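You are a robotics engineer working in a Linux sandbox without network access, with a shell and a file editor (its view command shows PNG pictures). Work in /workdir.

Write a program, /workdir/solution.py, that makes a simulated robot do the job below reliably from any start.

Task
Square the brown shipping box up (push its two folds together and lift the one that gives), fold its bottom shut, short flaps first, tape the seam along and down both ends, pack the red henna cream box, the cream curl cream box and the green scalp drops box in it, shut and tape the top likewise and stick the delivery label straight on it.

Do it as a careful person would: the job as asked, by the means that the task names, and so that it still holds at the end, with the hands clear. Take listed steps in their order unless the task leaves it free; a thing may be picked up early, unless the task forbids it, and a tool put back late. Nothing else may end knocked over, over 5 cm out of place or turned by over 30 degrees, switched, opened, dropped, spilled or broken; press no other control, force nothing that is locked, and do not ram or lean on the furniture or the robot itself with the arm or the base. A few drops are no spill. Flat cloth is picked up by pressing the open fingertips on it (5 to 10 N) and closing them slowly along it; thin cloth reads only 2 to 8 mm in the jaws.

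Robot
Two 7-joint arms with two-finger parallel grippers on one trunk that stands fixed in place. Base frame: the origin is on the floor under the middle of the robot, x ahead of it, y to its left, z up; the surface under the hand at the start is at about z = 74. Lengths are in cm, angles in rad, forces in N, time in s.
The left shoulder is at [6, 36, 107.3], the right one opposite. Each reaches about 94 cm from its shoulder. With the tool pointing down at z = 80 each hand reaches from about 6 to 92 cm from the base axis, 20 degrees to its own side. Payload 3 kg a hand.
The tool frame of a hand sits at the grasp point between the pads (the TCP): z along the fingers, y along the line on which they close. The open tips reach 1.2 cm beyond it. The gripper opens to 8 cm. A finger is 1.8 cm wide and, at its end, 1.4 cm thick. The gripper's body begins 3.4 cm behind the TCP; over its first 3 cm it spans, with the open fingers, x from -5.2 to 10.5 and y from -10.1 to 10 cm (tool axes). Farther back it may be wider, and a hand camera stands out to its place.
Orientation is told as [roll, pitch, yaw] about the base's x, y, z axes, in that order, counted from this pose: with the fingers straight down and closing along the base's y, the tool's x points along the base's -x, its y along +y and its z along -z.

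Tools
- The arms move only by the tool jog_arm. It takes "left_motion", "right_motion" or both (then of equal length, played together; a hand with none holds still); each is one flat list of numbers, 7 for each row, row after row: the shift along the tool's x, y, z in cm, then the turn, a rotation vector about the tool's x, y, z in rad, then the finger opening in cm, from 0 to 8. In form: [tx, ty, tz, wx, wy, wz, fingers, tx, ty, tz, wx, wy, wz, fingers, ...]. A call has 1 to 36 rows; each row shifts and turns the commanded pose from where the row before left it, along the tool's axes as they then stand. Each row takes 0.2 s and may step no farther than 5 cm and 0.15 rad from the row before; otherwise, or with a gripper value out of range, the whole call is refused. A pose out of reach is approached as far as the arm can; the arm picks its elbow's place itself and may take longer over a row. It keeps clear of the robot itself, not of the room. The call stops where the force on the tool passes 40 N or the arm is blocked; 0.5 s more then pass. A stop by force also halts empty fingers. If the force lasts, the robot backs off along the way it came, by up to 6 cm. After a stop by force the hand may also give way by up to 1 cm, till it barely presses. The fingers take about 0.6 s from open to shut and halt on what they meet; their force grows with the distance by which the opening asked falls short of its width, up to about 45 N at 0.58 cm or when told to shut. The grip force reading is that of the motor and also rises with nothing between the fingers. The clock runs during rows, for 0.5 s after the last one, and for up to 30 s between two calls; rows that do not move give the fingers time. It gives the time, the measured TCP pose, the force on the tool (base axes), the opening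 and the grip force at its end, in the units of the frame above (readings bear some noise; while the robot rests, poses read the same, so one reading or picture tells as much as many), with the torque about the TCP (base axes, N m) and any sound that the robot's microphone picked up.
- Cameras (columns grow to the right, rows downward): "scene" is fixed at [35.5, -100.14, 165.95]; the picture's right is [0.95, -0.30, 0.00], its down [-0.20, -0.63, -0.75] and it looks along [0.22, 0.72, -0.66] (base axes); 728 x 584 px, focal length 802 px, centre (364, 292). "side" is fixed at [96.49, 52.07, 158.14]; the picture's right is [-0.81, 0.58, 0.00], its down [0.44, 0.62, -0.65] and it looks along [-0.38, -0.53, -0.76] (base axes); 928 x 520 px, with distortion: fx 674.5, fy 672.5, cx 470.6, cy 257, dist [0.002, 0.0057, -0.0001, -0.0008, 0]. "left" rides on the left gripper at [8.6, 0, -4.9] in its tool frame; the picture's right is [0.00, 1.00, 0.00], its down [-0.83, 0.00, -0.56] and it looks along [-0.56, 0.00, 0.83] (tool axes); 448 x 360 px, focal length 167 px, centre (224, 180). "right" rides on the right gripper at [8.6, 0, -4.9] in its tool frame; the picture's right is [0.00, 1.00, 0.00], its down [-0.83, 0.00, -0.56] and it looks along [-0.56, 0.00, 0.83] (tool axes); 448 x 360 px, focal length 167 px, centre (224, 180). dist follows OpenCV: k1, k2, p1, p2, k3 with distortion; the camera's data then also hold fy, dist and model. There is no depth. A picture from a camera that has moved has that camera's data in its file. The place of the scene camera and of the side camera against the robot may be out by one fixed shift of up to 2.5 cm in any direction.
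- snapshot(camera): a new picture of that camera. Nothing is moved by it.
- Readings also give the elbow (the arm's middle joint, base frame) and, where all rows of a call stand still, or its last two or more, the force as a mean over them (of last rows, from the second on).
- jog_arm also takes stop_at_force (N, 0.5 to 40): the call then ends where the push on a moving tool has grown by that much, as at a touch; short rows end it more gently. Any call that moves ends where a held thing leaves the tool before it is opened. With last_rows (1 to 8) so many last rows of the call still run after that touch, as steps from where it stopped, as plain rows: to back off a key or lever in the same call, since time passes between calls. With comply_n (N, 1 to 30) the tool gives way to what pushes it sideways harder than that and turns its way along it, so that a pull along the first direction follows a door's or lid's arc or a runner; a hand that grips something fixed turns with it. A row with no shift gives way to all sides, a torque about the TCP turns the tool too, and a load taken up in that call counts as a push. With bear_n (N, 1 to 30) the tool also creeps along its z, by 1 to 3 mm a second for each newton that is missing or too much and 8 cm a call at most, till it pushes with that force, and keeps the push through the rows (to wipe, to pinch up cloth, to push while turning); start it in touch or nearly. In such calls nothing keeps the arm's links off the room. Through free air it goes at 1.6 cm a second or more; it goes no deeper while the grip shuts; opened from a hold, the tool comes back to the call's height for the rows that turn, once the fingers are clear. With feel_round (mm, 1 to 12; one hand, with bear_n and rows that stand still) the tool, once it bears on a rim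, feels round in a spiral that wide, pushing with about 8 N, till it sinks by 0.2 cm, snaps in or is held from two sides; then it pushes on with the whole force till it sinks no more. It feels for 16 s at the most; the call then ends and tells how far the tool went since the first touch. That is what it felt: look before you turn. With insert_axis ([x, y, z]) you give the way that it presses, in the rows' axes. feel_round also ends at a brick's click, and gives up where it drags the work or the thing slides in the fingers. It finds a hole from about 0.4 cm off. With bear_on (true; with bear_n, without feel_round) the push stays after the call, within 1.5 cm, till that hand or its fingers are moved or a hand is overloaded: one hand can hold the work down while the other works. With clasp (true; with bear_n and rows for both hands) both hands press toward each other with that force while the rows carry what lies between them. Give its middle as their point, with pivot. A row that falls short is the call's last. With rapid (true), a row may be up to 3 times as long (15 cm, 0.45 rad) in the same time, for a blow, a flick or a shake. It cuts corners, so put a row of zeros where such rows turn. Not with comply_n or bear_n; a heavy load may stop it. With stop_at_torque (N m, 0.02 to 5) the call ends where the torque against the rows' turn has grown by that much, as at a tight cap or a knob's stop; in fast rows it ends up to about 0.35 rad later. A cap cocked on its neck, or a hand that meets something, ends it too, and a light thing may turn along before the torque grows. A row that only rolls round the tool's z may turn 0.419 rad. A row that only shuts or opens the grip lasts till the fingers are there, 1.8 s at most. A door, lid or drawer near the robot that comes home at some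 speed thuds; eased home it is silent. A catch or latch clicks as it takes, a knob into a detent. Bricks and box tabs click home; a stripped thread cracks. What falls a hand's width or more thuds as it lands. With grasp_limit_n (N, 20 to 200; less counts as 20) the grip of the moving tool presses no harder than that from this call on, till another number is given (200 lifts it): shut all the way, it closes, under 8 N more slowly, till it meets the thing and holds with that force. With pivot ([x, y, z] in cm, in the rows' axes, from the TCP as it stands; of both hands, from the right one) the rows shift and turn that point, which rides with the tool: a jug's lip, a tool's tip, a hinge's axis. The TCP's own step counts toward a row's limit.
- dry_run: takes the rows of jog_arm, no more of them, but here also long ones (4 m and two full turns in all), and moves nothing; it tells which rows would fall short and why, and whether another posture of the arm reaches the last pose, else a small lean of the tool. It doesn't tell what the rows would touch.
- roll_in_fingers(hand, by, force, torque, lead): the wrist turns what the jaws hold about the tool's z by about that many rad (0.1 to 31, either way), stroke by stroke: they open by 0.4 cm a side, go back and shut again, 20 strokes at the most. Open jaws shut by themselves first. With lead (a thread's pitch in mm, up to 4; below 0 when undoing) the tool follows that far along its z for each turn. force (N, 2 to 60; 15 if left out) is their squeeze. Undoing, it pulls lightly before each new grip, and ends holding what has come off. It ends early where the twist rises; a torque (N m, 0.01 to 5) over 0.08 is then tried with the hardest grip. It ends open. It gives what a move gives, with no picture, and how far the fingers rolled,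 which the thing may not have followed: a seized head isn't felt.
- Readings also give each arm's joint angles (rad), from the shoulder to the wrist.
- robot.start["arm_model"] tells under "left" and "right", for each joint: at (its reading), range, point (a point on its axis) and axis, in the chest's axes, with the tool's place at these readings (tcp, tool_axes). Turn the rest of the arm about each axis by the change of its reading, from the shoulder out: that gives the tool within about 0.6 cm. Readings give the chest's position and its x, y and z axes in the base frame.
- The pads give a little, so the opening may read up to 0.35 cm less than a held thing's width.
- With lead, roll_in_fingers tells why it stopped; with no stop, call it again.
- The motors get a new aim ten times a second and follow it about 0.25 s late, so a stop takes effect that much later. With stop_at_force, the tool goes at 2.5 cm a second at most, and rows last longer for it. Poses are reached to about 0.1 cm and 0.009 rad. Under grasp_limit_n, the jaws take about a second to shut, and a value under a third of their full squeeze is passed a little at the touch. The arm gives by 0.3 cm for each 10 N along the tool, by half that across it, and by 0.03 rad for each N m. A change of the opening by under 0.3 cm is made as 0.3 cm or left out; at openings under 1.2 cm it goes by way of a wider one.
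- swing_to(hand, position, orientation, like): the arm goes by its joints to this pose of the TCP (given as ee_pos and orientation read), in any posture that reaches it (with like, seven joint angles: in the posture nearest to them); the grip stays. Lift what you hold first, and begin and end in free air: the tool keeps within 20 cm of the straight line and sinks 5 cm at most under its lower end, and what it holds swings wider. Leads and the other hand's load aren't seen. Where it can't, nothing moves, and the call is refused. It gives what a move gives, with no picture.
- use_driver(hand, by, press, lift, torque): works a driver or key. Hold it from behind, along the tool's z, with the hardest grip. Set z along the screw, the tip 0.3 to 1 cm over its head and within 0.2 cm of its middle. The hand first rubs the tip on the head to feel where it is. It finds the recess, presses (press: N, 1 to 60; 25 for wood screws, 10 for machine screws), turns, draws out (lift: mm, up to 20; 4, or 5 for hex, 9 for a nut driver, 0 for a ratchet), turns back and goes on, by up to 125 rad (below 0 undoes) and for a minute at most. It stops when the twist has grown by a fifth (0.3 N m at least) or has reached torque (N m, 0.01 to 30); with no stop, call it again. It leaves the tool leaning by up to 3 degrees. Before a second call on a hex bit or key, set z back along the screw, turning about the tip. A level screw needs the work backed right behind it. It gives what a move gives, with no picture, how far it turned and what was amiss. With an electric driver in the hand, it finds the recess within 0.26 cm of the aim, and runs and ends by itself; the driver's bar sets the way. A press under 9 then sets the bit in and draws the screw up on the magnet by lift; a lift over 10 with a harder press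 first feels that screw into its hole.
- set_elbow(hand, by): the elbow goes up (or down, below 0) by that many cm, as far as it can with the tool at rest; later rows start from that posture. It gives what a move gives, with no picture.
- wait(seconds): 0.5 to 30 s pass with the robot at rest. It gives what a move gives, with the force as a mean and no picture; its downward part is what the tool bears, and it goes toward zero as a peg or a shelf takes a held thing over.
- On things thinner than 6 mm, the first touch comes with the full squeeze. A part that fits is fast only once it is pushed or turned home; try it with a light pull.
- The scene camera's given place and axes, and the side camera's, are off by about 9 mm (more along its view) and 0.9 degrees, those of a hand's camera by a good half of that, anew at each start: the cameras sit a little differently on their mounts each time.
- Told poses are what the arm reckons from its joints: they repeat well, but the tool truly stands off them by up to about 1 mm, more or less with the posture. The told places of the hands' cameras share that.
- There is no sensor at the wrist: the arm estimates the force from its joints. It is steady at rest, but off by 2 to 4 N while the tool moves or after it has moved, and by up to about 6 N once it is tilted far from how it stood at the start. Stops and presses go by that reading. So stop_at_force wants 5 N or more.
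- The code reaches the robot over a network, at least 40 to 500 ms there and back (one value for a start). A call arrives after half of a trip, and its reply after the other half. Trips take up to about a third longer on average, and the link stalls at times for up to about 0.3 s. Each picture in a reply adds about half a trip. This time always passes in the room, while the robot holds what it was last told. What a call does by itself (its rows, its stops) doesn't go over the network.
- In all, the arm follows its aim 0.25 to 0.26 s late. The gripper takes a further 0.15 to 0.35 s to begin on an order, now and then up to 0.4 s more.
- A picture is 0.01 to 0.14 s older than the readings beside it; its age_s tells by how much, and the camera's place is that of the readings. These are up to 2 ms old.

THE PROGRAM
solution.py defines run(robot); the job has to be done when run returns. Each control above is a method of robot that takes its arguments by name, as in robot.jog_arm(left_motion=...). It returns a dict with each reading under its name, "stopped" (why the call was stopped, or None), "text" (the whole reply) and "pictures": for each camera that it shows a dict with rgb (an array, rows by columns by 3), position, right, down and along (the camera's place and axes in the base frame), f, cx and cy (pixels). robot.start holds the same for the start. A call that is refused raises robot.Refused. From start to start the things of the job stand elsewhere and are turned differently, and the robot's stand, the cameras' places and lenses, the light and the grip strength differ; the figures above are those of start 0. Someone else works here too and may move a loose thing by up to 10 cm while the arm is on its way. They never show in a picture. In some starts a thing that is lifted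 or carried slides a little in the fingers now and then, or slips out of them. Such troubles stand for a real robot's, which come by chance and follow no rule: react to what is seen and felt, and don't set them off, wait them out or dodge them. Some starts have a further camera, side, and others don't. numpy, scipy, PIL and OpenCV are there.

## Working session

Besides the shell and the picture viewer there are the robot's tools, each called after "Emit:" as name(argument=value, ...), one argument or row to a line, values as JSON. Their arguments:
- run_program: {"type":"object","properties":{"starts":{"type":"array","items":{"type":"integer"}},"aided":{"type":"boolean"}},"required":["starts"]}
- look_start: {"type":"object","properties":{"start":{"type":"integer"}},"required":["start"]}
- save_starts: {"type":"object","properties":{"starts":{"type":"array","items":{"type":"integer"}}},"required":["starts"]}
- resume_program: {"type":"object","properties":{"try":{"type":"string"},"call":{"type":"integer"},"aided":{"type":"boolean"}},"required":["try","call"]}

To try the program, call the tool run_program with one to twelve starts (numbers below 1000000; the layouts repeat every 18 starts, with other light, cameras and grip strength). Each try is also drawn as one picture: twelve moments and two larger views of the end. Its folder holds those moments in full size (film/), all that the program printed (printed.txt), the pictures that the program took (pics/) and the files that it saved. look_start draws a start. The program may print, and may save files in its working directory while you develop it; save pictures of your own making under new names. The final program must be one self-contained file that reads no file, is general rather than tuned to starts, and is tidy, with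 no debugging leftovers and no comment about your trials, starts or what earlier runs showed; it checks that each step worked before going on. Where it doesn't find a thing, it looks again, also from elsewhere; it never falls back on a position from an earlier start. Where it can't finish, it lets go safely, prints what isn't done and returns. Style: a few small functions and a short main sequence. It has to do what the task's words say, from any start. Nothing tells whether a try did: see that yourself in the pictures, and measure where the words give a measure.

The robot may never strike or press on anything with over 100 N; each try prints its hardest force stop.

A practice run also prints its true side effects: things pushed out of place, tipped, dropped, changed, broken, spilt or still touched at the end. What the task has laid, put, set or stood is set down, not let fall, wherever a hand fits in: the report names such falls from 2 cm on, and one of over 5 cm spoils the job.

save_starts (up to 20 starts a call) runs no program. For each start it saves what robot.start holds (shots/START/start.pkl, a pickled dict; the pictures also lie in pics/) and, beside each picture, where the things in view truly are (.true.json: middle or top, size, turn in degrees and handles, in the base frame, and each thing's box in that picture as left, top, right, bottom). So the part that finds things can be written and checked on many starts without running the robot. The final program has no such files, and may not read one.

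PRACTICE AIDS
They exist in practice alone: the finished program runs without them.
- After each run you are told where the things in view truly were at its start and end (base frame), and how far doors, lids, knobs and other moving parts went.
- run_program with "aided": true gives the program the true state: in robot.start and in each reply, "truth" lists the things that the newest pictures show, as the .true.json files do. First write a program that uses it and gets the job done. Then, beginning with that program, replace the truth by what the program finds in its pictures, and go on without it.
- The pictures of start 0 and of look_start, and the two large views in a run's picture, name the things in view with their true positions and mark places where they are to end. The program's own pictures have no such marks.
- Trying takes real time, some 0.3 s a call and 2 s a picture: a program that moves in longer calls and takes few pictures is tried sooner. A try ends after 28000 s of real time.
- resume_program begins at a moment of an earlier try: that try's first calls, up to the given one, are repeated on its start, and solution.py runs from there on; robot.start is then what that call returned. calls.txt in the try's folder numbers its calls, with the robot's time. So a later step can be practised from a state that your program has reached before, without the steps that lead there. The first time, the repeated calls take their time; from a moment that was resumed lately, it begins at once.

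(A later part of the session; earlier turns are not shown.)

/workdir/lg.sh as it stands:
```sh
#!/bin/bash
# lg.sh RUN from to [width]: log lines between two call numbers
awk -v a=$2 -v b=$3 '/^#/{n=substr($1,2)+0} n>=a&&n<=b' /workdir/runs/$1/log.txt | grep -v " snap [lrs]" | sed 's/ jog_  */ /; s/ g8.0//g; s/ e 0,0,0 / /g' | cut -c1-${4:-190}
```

Emit:
run_program(
  starts=[111,112,113,115,121,126,127,132],
  aided=true,
)

```text
start 111: the program ran to its end; ended at 881 s after 480 calls; force stops 0; side effects: none; picture: runs/091_start111/film.png
truly, at the start (base frame, cm): red henna cream box middle [58.5, 1.8, 75.8], turned -82.0 degrees; brown shipping box inside top [61.9, -10.3, 82.8], turned -169.0 degrees; cream curl cream box middle [47.7, 14.0, 75.9], turned 38.0 degrees; green scalp drops box middle [67.9, 13.2, 75.8], turned 25.0 degrees; delivery label middle [77.9, 1.1, 81.5], turned -84.0 degrees; brown shipping box left top flap middle [67.9, -22.9, 74.9], turned to 0.0 degrees (shut 90.0, open 0.0); brown shipping box front top flap middle [64.5, -23.9, 74.2], turned to 0.0 degrees (shut 90.0, open 0.0); brown shipping box back top flap middle [47.9, -27.2, 75.2], turned to 0.0 degrees (shut 90.0, open 0.0); brown shipping box left wall middle [66.2, -14.0, 74.9], turned to 2.0 degrees (shut 90.0, open 0.0); brown shipping box back wall middle [46.1, -18.0, 75.2], turned to 178.0 degrees (shut 90.0, open 0.0); brown shipping box right top flap middle [44.4, -27.5, 74.5], turned to -0.0 degrees (shut 90.0, open 0.0); brown shipping box right wall middle [42.6, -18.6, 74.5], turned to 2.0 degrees (shut 90.0, open 0.0); brown shipping box left bottom flap middle [64.5, -5.2, 74.9], turned to 0.0 degrees (shut 90.0, open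 0.0); brown shipping box front bottom flap middle [61.0, -5.5, 74.2], turned to 0.0 degrees (shut 90.0, open 0.0); brown shipping box back bottom flap middle [44.3, -8.8, 75.2], turned to 0.0 degrees (shut 90.0, open 0.0); shipping box leaflet middle [95.8, -30.2, 87.3], turned -92.0 degrees
truly, at the end (base frame, cm): brown shipping box middle [55.1, -28.0, 79.2], turned -171.0 degrees; red henna cream box middle [53.5, -19.3, 80.2], turned -169.0 degrees; brown shipping box inside top [53.7, -19.4, 74.8], turned -171.0 degrees; cream curl cream box middle [55.7, -19.0, 76.5], turned 9.0 degrees; green scalp drops box middle [50.5, -19.6, 76.5], turned -169.0 degrees; delivery label middle [54.4, -23.4, 84.5], turned -80.0 degrees; brown shipping box front top flap middle [54.4, -23.7, 84.3], turned to 90.2 degrees (shut 90.0, open 0.0); brown shipping box right top flap middle [45.6, -20.7, 83.9], turned to 89.9 degrees (shut 90.0, open 0.0); brown shipping box right wall middle [41.4, -21.5, 79.2], turned to 88.3 degrees (shut 90.0, open 0.0); brown shipping box left top flap middle [61.2, -18.3, 83.9], turned to 89.9 degrees (shut 90.0, open 0.0); brown shipping box back top flap middle [52.5, -15.2, 84.3], turned to 90.2 degrees (shut 90.0, open 0.0); brown shipping box front bottom flap middle [54.4, -23.7, 74.2], turned to 90.0 degrees (shut 90.0, open 0.0)
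truly, parts that move: brown shipping box left top flap turns from 90 (shut) to 0 (open) degrees: 0 at the start, -1.5 to 148 on the way, 89.9 at the end; brown shipping box front top flap turns from 90 (shut) to 0 (open) degrees: 0 at the start, -0.2 to 90.3 on the way, 90.2 at the end; brown shipping box back top flap turns from 90 (shut) to 0 (open) degrees: 0 at the start, -1.1 to 90.3 on the way, 90.2 at the end; brown shipping box left wall turns from 90 (shut) to 0 (open) degrees: 2 at the start, 2 to 98.5 on the way, 88.3 at the end; brown shipping box back wall turns from 90 (shut) to 0 (open) degrees: 178 at the start, 81.5 to 178 on the way, 91.7 at the end; brown shipping box right top flap turns from 90 (shut) to 0 (open) degrees: -0 at the start, -0 to 149 on the way, 89.9 at the end; brown shipping box right wall turns from 90 (shut) to 0 (open) degrees: 2 at the start, 2 to 98.5 on the way, 88.3 at the end; brown shipping box left bottom flap turns from 90 (shut) to 0 (open) degrees: 0 at the start, 0 to 146.6 on the way, 89.7 at the end
step 7 call 255 trouble: the green slipped out of the hand
done 480 881.1

start 112: the program ran to its end; ended at 798 s after 417 calls; force stops 0; side effects: none; picture: runs/091_start112/film.png
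truly, at the start (base frame, cm): brown shipping box middle [52.5, -19.5, 74.2], turned -83.0 degrees; red henna cream box middle [68.3, -2.9, 75.8], turned -109.0 degrees; brown shipping box inside top [48.1, -20.1, 82.8], turned -83.0 degrees; cream curl cream box middle [67.8, 8.6, 75.9], turned -68.0 degrees; green scalp drops box middle [67.1, 22.6, 75.8], turned -128.0 degrees; delivery label middle [82.6, -3.8, 81.5], turned -72.0 degrees; brown shipping box back wall middle [54.7, -36.4, 75.2], turned to 178.0 degrees (shut 90.0, open 0.0); brown shipping box back top flap middle [64.0, -35.2, 75.2], turned to 0.0 degrees (shut 90.0, open 0.0); brown shipping box right top flap middle [64.0, -38.7, 74.5], turned to -0.0 degrees (shut 90.0, open 0.0); brown shipping box right wall middle [55.1, -39.9, 74.5], turned to 2.0 degrees (shut 90.0, open 0.0); brown shipping box back bottom flap middle [45.4, -37.5, 75.2], turned to 0.0 degrees (shut 90.0, open 0.0); brown shipping box front top flap middle [61.8, -18.3, 74.2], turned to 0.0 degrees (shut 90.0, open 0.0); brown shipping box left top flap middle [61.0, -14.9, 74.9], turned to 0.0 degrees (shut 90.0, open 0.0); brown shipping box left wall middle [52.1, -16.0, 74.9], turned to 2.0 degrees (shut 90.0, open 0.0); brown shipping box right bottom flap middle [46.2, -41.0, 74.5], turned to -0.0 degrees (shut 90.0, open 0.0); brown shipping box front bottom flap middle [43.2, -20.7, 74.2], turned to 0.0 degrees (shut 90.0, open 0.0)
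truly, at the end (base frame, cm): brown shipping box middle [51.8, -25.3, 79.2], turned -161.0 degrees; red henna cream box middle [48.9, -16.8, 80.1], turned -160.0 degrees; brown shipping box inside top [49.0, -17.1, 74.8], turned -161.0 degrees; cream curl cream box middle [50.9, -16.0, 76.5], turned 18.0 degrees; green scalp drops box middle [46.1, -18.0, 76.4], turned -161.0 degrees; delivery label middle [50.2, -20.8, 84.5], turned -71.0 degrees; brown shipping box front top flap middle [50.4, -21.2, 84.3], turned to 90.2 degrees (shut 90.0, open 0.0); red tape gun middle [60.4, -62.6, 76.9], turned 18.0 degrees; brown shipping box right top flap middle [41.4, -19.7, 83.9], turned to 89.9 degrees (shut 90.0, open 0.0); brown shipping box right wall middle [37.3, -21.2, 79.2], turned to 89.0 degrees (shut 90.0, open 0.0); brown shipping box left top flap middle [56.3, -14.6, 83.9], turned to 89.9 degrees (shut 90.0, open 0.0); brown shipping box back top flap middle [47.3, -13.1, 84.3], turned to 90.2 degrees (shut 90.0, open 0.0); brown shipping box front bottom flap middle [50.4, -21.2, 74.2], turned to 90.0 degrees (shut 90.0, open 0.0); brown shipping box back wall middle [45.9, -9.0, 79.2], turned to 91.0 degrees (shut 90.0, open 0.0)
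truly, parts that move: brown shipping box back wall turns from 90 (shut) to 0 (open) degrees: 178 at the start, 81.2 to 178 on the way, 91 at the end; brown shipping box back top flap turns from 90 (shut) to 0 (open) degrees: 0 at the start, -1.2 to 90.3 on the way, 90.2 at the end; brown shipping box right top flap turns from 90 (shut) to 0 (open) degrees: -0 at the start, -0 to 148.2 on the way, 89.9 at the end; brown shipping box right wall turns from 90 (shut) to 0 (open) degrees: 2 at the start, 2 to 98.8 on the way, 89 at the end; brown shipping box back bottom flap turns from 90 (shut) to 0 (open) degrees: 0 at the start, -3.7 to 90.3 on the way, 90 at the end; brown shipping box front top flap turns from 90 (shut) to 0 (open) degrees: 0 at the start, -0.3 to 90.3 on the way, 90.2 at the end; brown shipping box left top flap turns from 90 (shut) to 0 (open) degrees: 0 at the start, -0.7 to 145.6 on the way, 89.9 at the end; brown shipping box left wall turns from 90 (shut) to 0 (open) degrees: 2 at the start, 2 to 98.8 on the way, 89 at the end
done 417 797.7

start 113: the program ran to its end; ended at 450 s after 225 calls; force stops 5, the hardest at 50 N; side effects: none; picture: runs/091_start113/film.png
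truly, at the start (base frame, cm): brown shipping box middle [61.1, -17.3, 74.2], turned -90.0 degrees; red henna cream box middle [50.0, 9.5, 75.8], turned 6.0 degrees; brown shipping box inside top [56.6, -17.3, 82.8], turned -90.0 degrees; cream curl cream box middle [69.6, 15.2, 75.9], turned 118.0 degrees; green scalp drops box middle [64.3, 30.7, 75.8], turned 115.0 degrees; delivery label middle [85.9, 1.9, 81.5], turned -88.0 degrees; brown shipping box front top flap middle [70.5, -17.2, 74.2], turned to 0.0 degrees (shut 90.0, open 0.0); brown shipping box left top flap middle [70.0, -13.7, 74.9], turned to 0.0 degrees (shut 90.0, open 0.0); brown shipping box left wall middle [61.0, -13.8, 74.9], turned to 2.0 degrees (shut 90.0, open 0.0); brown shipping box back top flap middle [70.6, -34.2, 75.2], turned to 0.0 degrees (shut 90.0, open 0.0); brown shipping box back wall middle [61.2, -34.3, 75.2], turned to 178.0 degrees (shut 90.0, open 0.0); brown shipping box left bottom flap middle [52.0, -13.9, 74.9], turned to 0.0 degrees (shut 90.0, open 0.0); brown shipping box right top flap middle [70.2, -37.7, 74.5], turned to -0.0 degrees (shut 90.0, open 0.0); brown shipping box front bottom flap middle [51.7, -17.4, 74.2], turned to 0.0 degrees (shut 90.0, open 0.0); brown shipping box right wall middle [61.2, -37.8, 74.5], turned to 2.0 degrees (shut 90.0, open 0.0); brown shipping box back bottom flap middle [51.8, -34.4, 75.2], turned to 0.0 degrees (shut 90.0, open 0.0)
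truly, at the end (base frame, cm): red henna cream box middle [53.4, 23.5, 75.8], turned 30.0 degrees; brown shipping box inside top [55.0, -7.3, 82.8], turned -93.0 degrees; cream curl cream box middle [66.9, 17.7, 75.9], turned -150.0 degrees; green scalp drops box middle [64.3, 30.7, 75.8], turned 115.0 degrees; delivery label middle [85.9, 1.9, 81.5], turned -88.0 degrees; brown shipping box back bottom flap middle [49.4, -20.6, 84.8], turned to 0.0 degrees (shut 90.0, open 0.0); brown shipping box right bottom flap middle [49.5, -25.9, 79.3], turned to 0.1 degrees (shut 90.0, open 0.0); brown shipping box back wall middle [58.8, -21.1, 84.8], turned to 142.9 degrees (shut 90.0, open 0.0); brown shipping box right wall middle [58.5, -26.4, 79.3], turned to 37.1 degrees (shut 90.0, open 0.0); brown shipping box left bottom flap middle [50.7, -1.8, 79.6], turned to 0.0 degrees (shut 90.0, open 0.0); brown shipping box back top flap middle [68.1, -21.5, 84.8], turned to 0.0 degrees (shut 90.0, open 0.0); brown shipping box right top flap middle [67.5, -26.8, 79.3], turned to -0.0 degrees (shut 90.0, open 0.0); brown shipping box left wall middle [59.7, -2.2, 79.6], turned to 37.1 degrees (shut 90.0, open 0.0); brown shipping box left top flap middle [68.7, -2.7, 79.6], turned to 0.0 degrees (shut 90.0, open 0.0)
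truly, parts that move: brown shipping box front top flap turns from 90 (shut) to 0 (open) degrees: 0 at the start, 0 to 0.2 on the way, 0.2 at the end; brown shipping box left top flap turns from 90 (shut) to 0 (open) degrees: 0 at the start, 0 to 0 on the way, 0 at the end; brown shipping box left wall turns from 90 (shut) to 0 (open) degrees: 2 at the start, 2 to 98.1 on the way, 37.1 at the end; brown shipping box back top flap turns from 90 (shut) to 0 (open) degrees: 0 at the start, 0 to 0 on the way, 0 at the end; brown shipping box back wall turns from 90 (shut) to 0 (open) degrees: 178 at the start, 81.9 to 178 on the way, 142.9 at the end; brown shipping box left bottom flap turns from 90 (shut) to 0 (open) degrees: 0 at the start, 0 to 0 on the way, 0 at the end; brown shipping box right top flap turns from 90 (shut) to 0 (open) degrees: -0 at the start, -0 to -0 on the way, -0 at the end; brown shipping box front bottom flap turns from 90 (shut) to 0 (open) degrees: 0 at the start, 0 to 0.1 on the way, 0.1 at the end
step 2 call 59 trouble: stopped in row 3 (right hand): the force on the tool passed its limit at 40 N (the readings are from after the stop); the commanded pose is now the measured one
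step 2 call 91 trouble: stopped in row 3 (right hand): the force on the tool passed its limit at 47 N (the readings are from after the stop); the commanded pose is now the measured one
step 2 call 139 trouble: stopped in row 2 (right hand): the force on the tool passed its limit at 50 N (the readings are from after the stop); the commanded pose is now the measured one
step 2 call 171 trouble: stopped in row 2 (right hand): the force on the tool passed its limit at 47 N (the readings are from after the stop); the commanded pose is now the measured one
step 2 call 219 trouble: stopped in row 3 (right hand): the force on the tool passed its limit at 47 N (the readings are from after the stop); the commanded pose is now the measured one
FAILED 2 squaring up call 225

start 115: the program ran to its end; ended at 816 s after 396 calls; force stops 0; side effects: none; picture: runs/091_start115/film.png
truly, at the start (base frame, cm): brown shipping box middle [58.0, -11.7, 74.2], turned -120.0 degrees; red henna cream box middle [53.9, 8.2, 75.8], turned 96.0 degrees; brown shipping box inside top [54.2, -9.5, 82.8], turned -120.0 degrees; cream curl cream box middle [59.2, 17.8, 75.9], turned -92.0 degrees; green scalp drops box middle [68.5, 31.5, 75.8], turned 96.0 degrees; delivery label middle [73.6, 16.7, 81.5], turned -66.0 degrees; brown shipping box left wall middle [59.8, -8.7, 74.9], turned to 2.0 degrees (shut 90.0, open 0.0); brown shipping box left top flap middle [67.6, -13.1, 74.9], turned to 0.0 degrees (shut 90.0, open 0.0); brown shipping box front top flap middle [66.2, -16.4, 74.2], turned to 0.0 degrees (shut 90.0, open 0.0); brown shipping box left bottom flap middle [52.0, -4.2, 74.9], turned to 0.0 degrees (shut 90.0, open 0.0); brown shipping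 box front bottom flap middle [49.9, -7.0, 74.2], turned to 0.0 degrees (shut 90.0, open 0.0); brown shipping box back wall middle [49.6, -26.4, 75.2], turned to 178.0 degrees (shut 90.0, open 0.0); brown shipping box back top flap middle [57.7, -31.1, 75.2], turned to 0.0 degrees (shut 90.0, open 0.0); brown shipping box back bottom flap middle [41.4, -21.8, 75.2], turned to 0.0 degrees (shut 90.0, open 0.0); brown shipping box right wall middle [47.8, -29.5, 74.5], turned to 2.0 degrees (shut 90.0, open 0.0); brown shipping box right top flap middle [55.6, -34.0, 74.5], turned to -0.0 degrees (shut 90.0, open 0.0)
truly, at the end (base frame, cm): brown shipping box middle [59.5, -23.3, 79.2], turned -150.0 degrees; red henna cream box middle [55.2, -15.5, 80.1], turned 31.0 degrees; brown shipping box inside top [55.2, -15.7, 74.8], turned -150.0 degrees; cream curl cream box middle [56.9, -14.5, 76.5], turned -150.0 degrees; green scalp drops box middle [52.4, -17.2, 76.4], turned -150.0 degrees; delivery label middle [57.9, -19.2, 84.5], turned -60.0 degrees; red tape gun middle [56.5, -57.2, 76.9], turned 30.0 degrees; brown shipping box right top flap middle [48.1, -19.6, 83.9], turned to 90.0 degrees (shut 90.0, open 0.0); brown shipping box front top flap middle [57.4, -19.5, 84.3], turned to 90.2 degrees (shut 90.0, open 0.0); brown shipping box right wall middle [44.4, -21.8, 79.2], turned to 88.5 degrees (shut 90.0, open 0.0); label feeder middle [75.9, 17.8, 77.7], turned -66.0 degrees; brown shipping box back top flap middle [52.7, -12.1, 84.3], turned to 90.2 degrees (shut 90.0, open 0.0); brown shipping box back wall middle [50.6, -8.4, 79.2], turned to 91.5 degrees (shut 90.0, open 0.0)
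truly, parts that move: brown shipping box left wall turns from 90 (shut) to 0 (open) degrees: 2 at the start, 2 to 98.8 on the way, 88.5 at the end; brown shipping box left top flap turns from 90 (shut) to 0 (open) degrees: 0 at the start, -1.5 to 147.6 on the way, 90 at the end; brown shipping box front top flap turns from 90 (shut) to 0 (open) degrees: 0 at the start, 0 to 90.3 on the way, 90.2 at the end; brown shipping box left bottom flap turns from 90 (shut) to 0 (open) degrees: 0 at the start, 0 to 145.2 on the way, 89.7 at the end; brown shipping box front bottom flap turns from 90 (shut) to 0 (open) degrees: 0 at the start, -4.4 to 90.4 on the way, 90 at the end; brown shipping box back wall turns from 90 (shut) to 0 (open) degrees: 178 at the start, 81.2 to 178 on the way, 91.5 at the end; brown shipping box back top flap turns from 90 (shut) to 0 (open) degrees: 0 at the start, -1.8 to 90.3 on the way, 90.2 at the end; brown shipping box back bottom flap turns from 90 (shut) to 0 (open) degrees: 0 at the start, -4.2 to 90.4 on the way, 90 at the end
done 396 815.9

start 121: the program ran to its end; ended at 862 s after 435 calls; force stops 0; side effects: none; picture: runs/091_start121/film.png
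truly, at the start (base frame, cm): brown shipping box middle [59.2, -21.8, 74.2], turned -1.0 degrees; red henna cream box middle [48.0, 1.5, 75.8], turned 91.0 degrees; brown shipping box inside top [59.1, -26.3, 82.8], turned -1.0 degrees; cream curl cream box middle [72.3, 10.1, 75.9], turned -93.0 degrees; green scalp drops box middle [49.9, 19.4, 75.8], turned -23.0 degrees; delivery label middle [68.7, -0.5, 81.5], turned -88.0 degrees; brown shipping box left bottom flap middle [55.6, -30.8, 74.9], turned to 0.0 degrees (shut 90.0, open 0.0); brown shipping box left wall middle [55.7, -21.8, 74.9], turned to 2.0 degrees (shut 90.0, open 0.0); brown shipping box front bottom flap middle [59.1, -31.2, 74.2], turned to 0.0 degrees (shut 90.0, open 0.0); label feeder middle [71.3, -0.4, 77.7], turned -88.0 degrees; brown shipping box left top flap middle [55.8, -12.8, 74.9], turned to 0.0 degrees (shut 90.0, open 0.0); brown shipping box front top flap middle [59.3, -12.5, 74.2], turned to 0.0 degrees (shut 90.0, open 0.0); brown shipping box back bottom flap middle [76.1, -31.4, 75.2], turned to 0.0 degrees (shut 90.0, open 0.0); brown shipping box back top flap middle [76.3, -12.7, 75.2], turned to 0.0 degrees (shut 90.0, open 0.0); brown shipping box back wall middle [76.2, -22.0, 75.2], turned to 178.0 degrees (shut 90.0, open 0.0); brown shipping box right bottom flap middle [79.6, -31.1, 74.5], turned to -0.0 degrees (shut 90.0, open 0.0)
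truly, at the end (base frame, cm): brown shipping box middle [50.8, -31.7, 79.2], turned 173.0 degrees; red henna cream box middle [51.6, -22.9, 80.1], turned -5.0 degrees; brown shipping box inside top [51.8, -23.1, 74.8], turned 173.0 degrees; cream curl cream box middle [54.0, -23.0, 76.5], turned 173.0 degrees; green scalp drops box middle [48.5, -22.7, 76.4], turned -6.0 degrees; delivery label middle [51.4, -27.1, 84.5], turned -97.0 degrees; brown shipping box front top flap middle [51.3, -27.4, 84.3], turned to 90.2 degrees (shut 90.0, open 0.0); brown shipping box right top flap middle [43.7, -22.0, 83.9], turned to 89.9 degrees (shut 90.0, open 0.0); brown shipping box left top flap middle [59.3, -24.1, 83.9], turned to 89.9 degrees (shut 90.0, open 0.0); brown shipping box back top flap middle [51.8, -18.7, 84.3], turned to 90.2 degrees (shut 90.0, open 0.0); brown shipping box front bottom flap middle [51.3, -27.4, 74.2], turned to 90.0 degrees (shut 90.0, open 0.0); brown shipping box right wall middle [39.4, -21.6, 79.2], turned to 88.0 degrees (shut 90.0, open 0.0); brown shipping box left wall middle [63.6, -24.5, 79.2], turned to 88.0 degrees (shut 90.0, open 0.0); brown shipping box left bottom flap middle [59.3, -24.1, 74.5], turned to 89.7 degrees (shut 90.0, open 0.0); red tape gun middle [71.8, -61.8, 76.9], turned 4.0 degrees; brown shipping box back wall middle [52.3, -14.4, 79.2], turned to 92.0 degrees (shut 90.0, open 0.0)
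truly, parts that move: brown shipping box left bottom flap turns from 90 (shut) to 0 (open) degrees: 0 at the start, 0 to 146 on the way, 89.7 at the end; brown shipping box left wall turns from 90 (shut) to 0 (open) degrees: 2 at the start, 2 to 102.8 on the way, 88 at the end; brown shipping box front bottom flap turns from 90 (shut) to 0 (open) degrees: 0 at the start, -3.6 to 90.3 on the way, 90 at the end; brown shipping box left top flap turns from 90 (shut) to 0 (open) degrees: 0 at the start, 0 to 149.4 on the way, 89.9 at the end; brown shipping box front top flap turns from 90 (shut) to 0 (open) degrees: 0 at the start, -1.1 to 90.3 on the way, 90.2 at the end; brown shipping box back bottom flap turns from 90 (shut) to 0 (open) degrees: 0 at the start, -9.5 to 90.3 on the way, 90 at the end; brown shipping box back top flap turns from 90 (shut) to 0 (open) degrees: 0 at the start, -1.5 to 90.3 on the way, 90.2 at the end; brown shipping box back wall turns from 90 (shut) to 0 (open) degrees: 178 at the start, 77.2 to 178 on the way, 92 at the end
done 435 861.8

start 126: the program ran to its end; ended at 867 s after 471 calls; force stops 0; side effects: none; picture: runs/091_start126/film.png
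truly, at the start (base frame, cm): red henna cream box middle [56.9, 7.8, 75.8], turned -102.0 degrees; brown shipping box inside top [58.0, -8.7, 82.8], turned -175.0 degrees; cream curl cream box middle [54.7, 16.6, 75.9], turned -81.0 degrees; green scalp drops box middle [60.2, 32.4, 75.8], turned 177.0 degrees; delivery label middle [75.4, 3.5, 81.5], turned -58.0 degrees; brown shipping box left top flap middle [62.6, -21.8, 74.9], turned to 0.0 degrees (shut 90.0, open 0.0); brown shipping box front top flap middle [59.2, -22.5, 74.2], turned to 0.0 degrees (shut 90.0, open 0.0); brown shipping box back top flap middle [42.2, -23.8, 75.2], turned to 0.0 degrees (shut 90.0, open 0.0); brown shipping box left wall middle [61.9, -12.8, 74.9], turned to 2.0 degrees (shut 90.0, open 0.0); brown shipping box back wall middle [41.5, -14.5, 75.2], turned to 178.0 degrees (shut 90.0, open 0.0); brown shipping box right top flap middle [38.7, -23.7, 74.5], turned to -0.0 degrees (shut 90.0, open 0.0); brown shipping box right wall middle [38.0, -14.8, 74.5], turned to 2.0 degrees (shut 90.0, open 0.0); brown shipping box left bottom flap middle [61.2, -3.9, 74.9], turned to 0.0 degrees (shut 90.0, open 0.0); brown shipping box front bottom flap middle [57.6, -3.8, 74.2], turned to 0.0 degrees (shut 90.0, open 0.0); brown shipping box back bottom flap middle [40.7, -5.1, 75.2], turned to 0.0 degrees (shut 90.0, open 0.0); brown shipping box right bottom flap middle [37.2, -5.8, 74.5], turned to -0.0 degrees (shut 90.0, open 0.0)
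truly, at the end (base frame, cm): brown shipping box middle [49.7, -29.2, 79.2], turned 159.0 degrees; red henna cream box middle [52.8, -21.1, 80.1], turned 160.0 degrees; brown shipping box inside top [52.8, -21.1, 74.8], turned 159.0 degrees; cream curl cream box middle [54.9, -21.9, 76.5], turned 159.0 degrees; green scalp drops box middle [50.1, -20.2, 76.4], turned 159.0 degrees; delivery label middle [51.8, -25.2, 84.5], turned -111.0 degrees; brown shipping box front top flap middle [51.3, -25.2, 84.3], turned to 90.2 degrees (shut 90.0, open 0.0); brown shipping box left top flap middle [60.1, -23.9, 83.9], turned to 89.9 degrees (shut 90.0, open 0.0); brown shipping box right top flap middle [45.4, -18.2, 83.9], turned to 89.9 degrees (shut 90.0, open 0.0); brown shipping box back top flap middle [54.3, -17.0, 84.3], turned to 90.2 degrees (shut 90.0, open 0.0); red tape gun middle [67.7, -59.3, 76.9], turned 1.0 degrees; brown shipping box left wall middle [64.1, -25.4, 79.2], turned to 89.4 degrees (shut 90.0, open 0.0); brown shipping box front bottom flap middle [51.3, -25.2, 74.2], turned to 90.0 degrees (shut 90.0, open 0.0); brown shipping box left bottom flap middle [60.1, -23.9, 74.5], turned to 89.7 degrees (shut 90.0, open 0.0); brown shipping box right wall middle [41.4, -16.7, 79.2], turned to 89.4 degrees (shut 90.0, open 0.0); brown shipping box right bottom flap middle [45.4, -18.2, 74.5], turned to 89.7 degrees (shut 90.0, open 0.0)
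truly, parts that move: brown shipping box left top flap turns from 90 (shut) to 0 (open) degrees: 0 at the start, -1.3 to 146.6 on the way, 89.9 at the end; brown shipping box front top flap turns from 90 (shut) to 0 (open) degrees: 0 at the start, -0.9 to 90.3 on the way, 90.2 at the end; brown shipping box back top flap turns from 90 (shut) to 0 (open) degrees: 0 at the start, 0 to 90.3 on the way, 90.2 at the end; brown shipping box left wall turns from 90 (shut) to 0 (open) degrees: 2 at the start, 2 to 100.6 on the way, 89.4 at the end; brown shipping box back wall turns from 90 (shut) to 0 (open) degrees: 178 at the start, 79.4 to 178 on the way, 90.6 at the end; brown shipping box right top flap turns from 90 (shut) to 0 (open) degrees: -0 at the start, -0 to 146.4 on the way, 89.9 at the end; brown shipping box right wall turns from 90 (shut) to 0 (open) degrees: 2 at the start, 2 to 100.6 on the way, 89.4 at the end; brown shipping box left bottom flap turns from 90 (shut) to 0 (open) degrees: 0 at the start, 0 to 145.4 on the way, 89.7 at the end
step 8 call 234 trouble: the cream slipped out of the hand
step 9 call 294 trouble: the fingers did not pass the red carton
done 471 866.6

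start 127: the program ran to its end; ended at 850 s after 415 calls; force stops 0; side effects: none; picture: runs/091_start127/film.png
truly, at the start (base frame, cm): brown shipping box middle [69.1, -17.9, 74.2], turned -93.0 degrees; red henna cream box middle [62.5, 2.3, 75.8], turned 81.0 degrees; brown shipping box inside top [64.6, -17.6, 82.8], turned -93.0 degrees; cream curl cream box middle [41.1, -1.2, 75.9], turned 84.0 degrees; green scalp drops box middle [51.5, 15.9, 75.8], turned -81.0 degrees; delivery label middle [81.5, 8.9, 81.5], turned -119.0 degrees; brown shipping box back bottom flap middle [58.7, -34.3, 75.2], turned to 0.0 degrees (shut 90.0, open 0.0); brown shipping box right bottom flap middle [58.9, -37.9, 74.5], turned to -0.0 degrees (shut 90.0, open 0.0); brown shipping box front bottom flap middle [59.7, -17.4, 74.2], turned to 0.0 degrees (shut 90.0, open 0.0); brown shipping box left bottom flap middle [60.3, -13.9, 74.9], turned to 0.0 degrees (shut 90.0, open 0.0); brown shipping box back wall middle [68.1, -34.9, 75.2], turned to 178.0 degrees (shut 90.0, open 0.0); brown shipping box right wall middle [67.9, -38.4, 74.5], turned to 2.0 degrees (shut 90.0, open 0.0); brown shipping box left wall middle [69.3, -14.4, 74.9], turned to 2.0 degrees (shut 90.0, open 0.0); brown shipping box back top flap middle [77.4, -35.4, 75.2], turned to 0.0 degrees (shut 90.0, open 0.0); brown shipping box right top flap middle [76.9, -38.9, 74.5], turned to -0.0 degrees (shut 90.0, open 0.0); brown shipping box front top flap middle [78.4, -18.4, 74.2], turned to 0.0 degrees (shut 90.0, open 0.0)
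truly, at the end (base frame, cm): brown shipping box middle [58.7, -23.1, 79.2], turned -151.0 degrees; red henna cream box middle [54.1, -15.5, 80.1], turned 31.0 degrees; brown shipping box inside top [54.4, -15.6, 74.8], turned -151.0 degrees; cream curl cream box middle [56.1, -14.4, 76.5], turned 28.0 degrees; green scalp drops box middle [51.6, -17.2, 76.4], turned -150.0 degrees; delivery label middle [56.7, -19.2, 84.5], turned -60.0 degrees; brown shipping box right top flap middle [47.3, -19.4, 83.9], turned to 90.0 degrees (shut 90.0, open 0.0); brown shipping box front top flap middle [56.5, -19.4, 84.3], turned to 90.2 degrees (shut 90.0, open 0.0); brown shipping box right wall middle [43.6, -21.6, 79.2], turned to 88.7 degrees (shut 90.0, open 0.0); brown shipping box back top flap middle [51.9, -11.9, 84.3], turned to 90.2 degrees (shut 90.0, open 0.0); brown shipping box back wall middle [49.8, -8.2, 79.2], turned to 91.3 degrees (shut 90.0, open 0.0); brown shipping box right bottom flap middle [47.3, -19.4, 74.5], turned to 89.7 degrees (shut 90.0, open 0.0)
truly, parts that move: brown shipping box back bottom flap turns from 90 (shut) to 0 (open) degrees: 0 at the start, -5.9 to 90.5 on the way, 90 at the end; brown shipping box right bottom flap turns from 90 (shut) to 0 (open) degrees: -0 at the start, -0 to 148.9 on the way, 89.7 at the end; brown shipping box front bottom flap turns from 90 (shut) to 0 (open) degrees: 0 at the start, -4.1 to 90.4 on the way, 90 at the end; brown shipping box left bottom flap turns from 90 (shut) to 0 (open) degrees: 0 at the start, 0 to 145.2 on the way, 89.7 at the end; brown shipping box back wall turns from 90 (shut) to 0 (open) degrees: 178 at the start, 79.6 to 178 on the way, 91.3 at the end; brown shipping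 box right wall turns from 90 (shut) to 0 (open) degrees: 2 at the start, 2 to 100.4 on the way, 88.7 at the end; brown shipping box left wall turns from 90 (shut) to 0 (open) degrees: 2 at the start, 2 to 100.4 on the way, 88.7 at the end; brown shipping box back top flap turns from 90 (shut) to 0 (open) degrees: 0 at the start, -1.5 to 90.3 on the way, 90.2 at the end
done 415 850.4

start 132: the program ran to its end; ended at 1132 s after 559 calls; force stops 3, the hardest at 49 N; side effects: none; picture: runs/091_start132/film.png
truly, at the start (base frame, cm): brown shipping box middle [72.8, -32.6, 74.2], turned 165.0 degrees; red henna cream box middle [67.5, -5.2, 75.8], turned -112.0 degrees; brown shipping box inside top [73.9, -28.3, 82.8], turned 165.0 degrees; cream curl cream box middle [52.9, 6.6, 75.9], turned 174.0 degrees; green scalp drops box middle [58.5, 23.1, 75.8], turned 142.0 degrees; delivery label middle [80.2, 2.8, 81.5], turned -93.0 degrees; brown shipping box back top flap middle [54.0, -37.4, 75.2], turned to 0.0 degrees (shut 90.0, open 0.0); brown shipping box back wall middle [56.4, -28.3, 75.2], turned to 178.0 degrees (shut 90.0, open 0.0); brown shipping box right top flap middle [50.7, -36.1, 74.5], turned to -0.0 degrees (shut 90.0, open 0.0); brown shipping box back bottom flap middle [58.7, -19.2, 75.2], turned to 0.0 degrees (shut 90.0, open 0.0); brown shipping box right bottom flap middle [55.2, -18.7, 74.5], turned to -0.0 degrees (shut 90.0, open 0.0); brown shipping box front top flap middle [70.4, -41.7, 74.2], turned to 0.0 degrees (shut 90.0, open 0.0); brown shipping box left top flap middle [73.9, -42.2, 74.9], turned to 0.0 degrees (shut 90.0, open 0.0); brown shipping box left wall middle [76.2, -33.5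, 74.9], turned to 2.0 degrees (shut 90.0, open 0.0); brown shipping box front bottom flap middle [75.2, -23.5, 74.2], turned to 0.0 degrees (shut 90.0, open 0.0); label feeder middle [82.8, 2.6, 77.7], turned -93.0 degrees
truly, at the end (base frame, cm): brown shipping box middle [59.9, -24.9, 79.2], turned -156.0 degrees; red henna cream box middle [56.4, -16.6, 80.1], turned 24.0 degrees; brown shipping box inside top [56.5, -16.9, 74.8], turned -156.0 degrees; cream curl cream box middle [58.4, -15.6, 76.5], turned -158.0 degrees; green scalp drops box middle [53.5, -17.7, 76.4], turned -157.0 degrees; delivery label middle [58.4, -20.5, 84.5], turned -66.0 degrees; brown shipping box right top flap middle [49.1, -20.1, 83.9], turned to 89.9 degrees (shut 90.0, open 0.0); brown shipping box front top flap middle [58.2, -20.9, 84.3], turned to 90.2 degrees (shut 90.0, open 0.0); brown shipping box right wall middle [45.2, -21.8, 79.2], turned to 89.1 degrees (shut 90.0, open 0.0); red tape gun middle [71.5, -58.3, 76.9], turned 32.0 degrees; brown shipping box back top flap middle [54.5, -13.0, 84.3], turned to 90.2 degrees (shut 90.0, open 0.0); brown shipping box front bottom flap middle [58.2, -20.9, 74.2], turned to 90.0 degrees (shut 90.0, open 0.0); brown shipping box left top flap middle [63.6, -13.9, 83.9], turned to 89.9 degrees (shut 90.0, open 0.0); brown shipping box back wall middle [52.8, -9.1, 79.2], turned to 90.9 degrees (shut 90.0, open 0.0)
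truly, parts that move: brown shipping box back top flap turns from 90 (shut) to 0 (open) degrees: 0 at the start, -1.5 to 90.3 on the way, 90.2 at the end; brown shipping box back wall turns from 90 (shut) to 0 (open) degrees: 178 at the start, 79.2 to 178 on the way, 90.9 at the end; brown shipping box right top flap turns from 90 (shut) to 0 (open) degrees: -0 at the start, -0 to 145.4 on the way, 89.9 at the end; brown shipping box back bottom flap turns from 90 (shut) to 0 (open) degrees: 0 at the start, -7.2 to 90.3 on the way, 90 at the end; brown shipping box right bottom flap turns from 90 (shut) to 0 (open) degrees: -0 at the start, -0 to 145.7 on the way, 89.7 at the end; brown shipping box front top flap turns from 90 (shut) to 0 (open) degrees: 0 at the start, -0.3 to 90.3 on the way, 90.2 at the end; brown shipping box left top flap turns from 90 (shut) to 0 (open) degrees: 0 at the start, -1.5 to 149.1 on the way, 89.9 at the end; brown shipping box left wall turns from 90 (shut) to 0 (open) degrees: 2 at the start, 2 to 100.8 on the way, 89.1 at the end
step 2 call 75 trouble: stopped in row 3 (right hand): the force on the tool passed its limit at 40 N (the readings are from after the stop); the commanded pose is now the measured one
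step 2 call 123 trouble: stopped in row 2 (right hand): the force on the tool passed its limit at 48 N (the readings are from after the stop); the commanded pose is now the measured one
step 2 call 187 trouble: stopped in row 3 (right hand): the force on the tool passed its limit at 49 N (the readings are from after the stop); the commanded pose is now the measured one
done 559 1131.8
```

```bash
cd /workdir; ./lg.sh 091_start113 48 61 200; ./lg.sh 091_start113 84 92 200;  echo; ./lg.sh 091_start132 69 76 200; sed -n '/^def bend_flap/,/^def square_up/p' solution.py | grep -n "bot.go" | head -3; grep -n "^def bend_flap" solution.py
```

```text
#48 close_in:754 |l 59.8,-0.8,91.5 F -1,-1,1 g5.0 |r 56.5,-45.7,91.4 e -0.1,0.1,-0.1 F -1,-2,0 g5.0
    fit flat 58.2,-22.8,-94.2 q0.54 err 0.01,0.40,-0.03 t0.1
    fit flat 58.2,-22.8,-94.2 q0.54 err 0.02,0.39,-0.04 t0.1
    fit flat 57.8,-29.1,-94.1 q0.36 err -0.46,-5.92,0.05 t0.1
    fit flat 58.5,-16.1,88.5 q0.15 err 0.29,7.07,2.71 t0.1
#51 square_up:914 |l 59.9,0.4,81.5 F -1,1,2 g5.0 |r 56.5,-46.0,81.4 e 0,0.1,-0.1 F 0,-1,3 g5.0
#52 square_up:915 |l 59.9,-0.1,75.5 e -0.1,0,0 F 0,-1,0 g5.0 |r 56.5,-45.5,75.5 e -0.1,0.1,0 F -1,-2,0 g5.0
#53 square_up:920 |l 60.1,-1.5,75.5 e 0.4,1.2,0 F 0,24,5 g5.1 |r 56.6,-44.0,75.5 e -0.1,-1.1,0 F -0,-27,2 g5.0 || W=2 B 59.1,-14.3,74.2 y-95 t0
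#54 square_up:921 |l 60.1,3.0,77.3 e 0,0.1,-0.1 F 0,4,2 g5.0 |r 57.9,-27.9,90.9 F -2,-5,1 g5.0 || W=89 B 59.0,-14.3,74.2 y-94 t0
#55 square_up:921 |l 60.1,3.3,77.3 e 0,0.2,-0.2 F 0,4,-1 g5.0 |r 57.9,-27.2,90.9 e -0.1,-0.1,0 F -1,-7,2 g5.0 || W=91 B 59.0,-14.3,74.2 y-94 t0
#56 bend_flap:880 |r 58.0,-26.5,87.8 e 0,-0.4,0.4 F -4,-14,13 g5.0 || W=98 B 59.0,-14.8,74.3 y-95 t1
#57 bend_flap:881 |r 58.1,-26.4,87.8 e 0.1,-0.3,0.4 F -4,-12,21 g5.0 || W=98 B 59.0,-14.8,74.3 y-94 t1
#58 bend_flap:882 |l 60.4,5.2,78.8 e 11.8,-6.4,-0.7 F 2,5,2 g5.0 !! stopped in row 3 (right hand): F passed its limit at 40 N (the readings are from after the stop) || W=96 B 58.8,-13.4,74.2 y-94 t0
#59 square_up:925 |r 56.5,-45.9,91.0 e 0,-0.2,0 F -1,0,2 g5.0 || W=37 B 58.9,-12.5,74.2 y-94 t0
XX go:163 <- bend_flap:882 <- square_up:923 Trouble('stopped in row 3 (right hand): the force on the tool passed its limit at 40 N (the readings are from after the stop); the commanded pose is now the
#61 let_go:1357 |l 60.2,5.0,78.7 e -0.1,-0.1,-0.1 F 2,1,0 g6.2 |r 56.5,-45.9,91.0 e 0,-0.2,0 F -1,-1,1 g6.2
    box None 58.3,-19.2,-93.9,51.0,10.5,1.7,0.3,1.9 q0.86 err -0.1,0.2,0.1,-1.8
#85 square_up:912 |l 59.7,3.3,97.6 e -0.1,-0.1,0.1 F 1,0,1 g5.0 |r 56.7,-41.4,107.7 e 0,0,0.1 F -0,0,0 g5.0
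#86 square_up:914 |l 59.6,2.3,81.5 e -0.2,0,0 F 0,-1,2 g5.0 |r 56.9,-40.4,91.6 F 0,-1,0 g5.0
#87 square_up:915 |l 59.5,1.7,75.5 e -0.2,-0.2,0 F 1,0,0 g5.0 |r 56.9,-39.9,85.7 e 0,0.1,0.1 F 0,-2,1 g5.0
#88 square_up:920 |l 59.5,0.6,75.5 e -0.1,0.3,0 F -2,12,5 g5.0 |r 57.0,-38.6,86.0 e 0.1,-0.3,0.4 F -2,-11,7 g5.0 || W=38
#89 square_up:921 |l 59.8,5.4,77.5 e -0.1,0.4,0 F 3,13,0 g5.0 |r 58.1,-25.4,92.5 e 0.2,-0.2,1.6 F -5,-10,31 g5.0 || W=87
#90 bend_flap:880 |r 58.2,-25.3,92.5 e 0.3,-1.1,5.1 F 0,-4,5 g5.0 !! stopped in row 3 (right hand): F passed its limit at 47 N (the readings are from after the stop)
#91 square_up:925 |r 56.6,-43.9,90.9 e 0,0,-0.1 F 0,0,0 g5.0 || W=37
XX go:163 <- bend_flap:880 <- square_up:923 Trouble('stopped in row 3 (right hand): the force on the tool passed its limit at 47 N (the readings are from after the stop); the commanded pose is now the

#69 square_up:920 |l 60.6,-2.1,75.5 e 0.4,1.2,0 F 2,26,3 g5.2 |r 56.1,-44.5,75.6 e -0.1,-1.1,0.1 F -2,-27,-1 g5.0 || W=2 B 59.3,-14.8,74.2 y-96 t0
#70 square_up:921 |l 60.8,2.3,77.3 e 0.1,0,-0.1 F 1,4,-2 g5.1 |r 57.7,-28.4,91.0 e 0.1,0,0.1 F 0,-3,1 g5.0 || W=89 B 59.1,-15.0,74.2 y-96 t0
#71 square_up:921 |l 60.8,2.7,77.3 e 0,0.2,-0.2 F 2,5,-2 g5.1 |r 57.8,-27.7,90.9 F -1,-5,0 g5.0 || W=89 B 59.1,-15.1,74.9 y-96 t3
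#72 bend_flap:880 |r 57.9,-27.0,87.8 e 0.1,-0.4,0.4 F -3,-11,8 g5.0 || W=98 B 59.1,-15.4,74.3 y-96 t1
#73 bend_flap:881 |r 58.0,-26.8,87.6 e 0.2,-0.2,0.2 F -6,-11,21 g5.0 || W=99 B 59.1,-15.4,74.3 y-96 t1
#74 bend_flap:882 |l 61.0,4.5,78.7 e 11.7,-6.7,-0.8 F 0,9,2 g5.1 !! stopped in row 3 (right hand): F passed its limit at 40 N (the readings are from after the stop) || W=97 B 58.9,-14.3,74.2 y-95 t0
#75 square_up:925 |r 55.9,-46.4,91.1 e 0,-0.2,0.1 F 0,0,-1 g5.0 || W=37 B 59.2,-11.6,74.2 y-95 t0
XX go:163 <- bend_flap:882 <- square_up:923 Trouble('stopped in row 3 (right hand): the force on the tool passed its limit at 40 N (the readings are from after the stop); the commanded pose is now the
7:    bot.go(right=[flat(3.3, 0, 14.2), flat(3.3, 0, 13.4)], step=.4)
8:    bot.go(right=[grip(5)] * 5, bear_n=23, bear_on=True)
9:    bot.go([flat(-28.5, 0, 5.2), flat(-33.5, 0, 8), flat(-34, -12.4, 8, down(90), 0), flat(-33.5, -12.2, 5.5)])
874:def bend_flap(bot, flat):
```

```bash
cd /workdir && for d in runs/089_* runs/090_* runs/091_*; do echo "$(basename $d) $(grep -m2 'bend_flap' $d/log.txt | sed 's/.*|r [^ ]* e/ e/; s/ B .*//; s/!!.*||/ STOP/' | tr '\n' ' ' | cut -c1-130)"; done
```

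```text
089_start73  e 0,-0.4,0.4 F -3,-14,10 g5.0 || W=97  e 0,-0.4,0.4 F -7,-13,22 g5.0 || W=97 
089_start74  e 0.1,-0.4,0.4 F -4,-12,12 g5.0 || W=97  e 0.2,-0.4,0.4 F -4,-12,23 g5.0 
089_start78  e 0,-0.4,0.4 F -1,-12,6 g5.0 || W=98  e 0.1,-0.2,0.2 F -5,-12,21 g5.0 || W=99 
089_start80  e 0,-0.4,0.4 F -2,-12,9 g5.0 || W=96  e 0,-0.4,0.4 F -6,-13,24 g5.0 || W=97 
089_start82  e 0.1,-0.4,0.3 F 2,-15,8 g5.0 || W=99  e 0.2,-0.3,0.3 F -1,-15,22 g5.0 || W=100 
089_start89  e 0.1,-0.3,0.5 F -2,-12,11 g5.0 || W=96  e 0.2,-0.3,0.5 F -4,-12,22 g5.0 
089_start90  e 0.1,-0.4,0.4 F 0,-13,7 g5.0 || W=98  e 0.2,-0.3,0.3 F -4,-11,22 g5.0 || W=99 
089_start99  e 0,-0.4,0.5 F -4,-10,13 g5.0 || W=97  e 0.1,-0.3,0.5 F -6,-10,23 g5.0 
090_start100  e 0.1,-0.4,0.3 F -1,-12,6 g5.0 || W=99  e 0.2,-0.4,-0.5 F 1,-13,12 g5.0 || W=101 
090_start101  e 0.1,-0.4,0.4 F -4,-14,9 g5.0 || W=98  e 0.2,-0.3,0.2 F -5,-14,20 g5.0 || W=99 
090_start102  e 0,-0.4,0.4 F -2,-11,8 g5.0 || W=98  e 0.1,-0.3,0.2 F -4,-12,23 g5.0 || W=99 
090_start104  e 0.1,-0.4,0.3 F 4,-15,6 g5.0 || W=100  e 0.2,-0.5,-0.4 F 2,-15,12 g5.0 || W=101 
090_start105  e 0.2,-0.4,0.4 F 0,-10,9 g5.0 || W=98  e 0.2,-0.3,0.3 F -5,-10,20 g5.0 || W=99 
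090_start106  e 0.1,-0.4,0.4 F -2,-13,6 g5.0 || W=99  e 0.2,-0.4,-0.4 F -0,-13,10 g5.0 || W=100 
090_start74  e 0,-0.4,0.3 F -4,-13,10 g5.0 || W=99  e 0.1,-0.3,-0.2 F -3,-10,11 g5.0 || W=100 
090_start99  e 0,-0.4,0.5 F -5,-12,15 g5.0 || W=97  e 0.1,-0.3,0.5 F -7,-12,21 g5.0 
091_start111  e 0.1,-0.4,0.5 F -4,-11,11 g5.0 || W=97  e 0.1,-0.4,0.5 F -8,-10,23 g5.0 || W=97 
091_start112  e 0.1,-0.5,0.4 F -1,-12,9 g5.0 || W=97  e 0.1,-0.4,0.4 F -4,-13,23 g5.0 
091_start113  e 0,-0.4,0.4 F -4,-14,13 g5.0 || W=98  e 0.1,-0.3,0.4 F -4,-12,21 g5.0 || W=98 
091_start115  e -0.1,-0.4,0.5 F -3,-13,13 g5.0 || W=97  e 0,-0.3,0.4 F -6,-13,24 g5.0 || W=98 
091_start121  e 0.1,-0.4,0.3 F 2,-16,10 g5.0 || W=100  e 0.2,-0.4,-0.5 F 3,-17,14 g5.0 || W=100 
091_start126  e 0.1,-0.5,0.3 F 0,-15,8 g5.0 || W=99  e 0.2,-0.4,0.2 F -2,-13,22 g5.0 || W=100 
091_start127  e 0.1,-0.4,0.4 F -3,-13,10 g5.0 || W=99  e 0.2,-0.3,0.3 F -3,-13,22 g5.0 || W=100 
091_start132  e 0.1,-0.4,0.4 F -3,-11,8 g5.0 || W=98  e 0.2,-0.2,0.2 F -6,-11,21 g5.0 || W=99 
```

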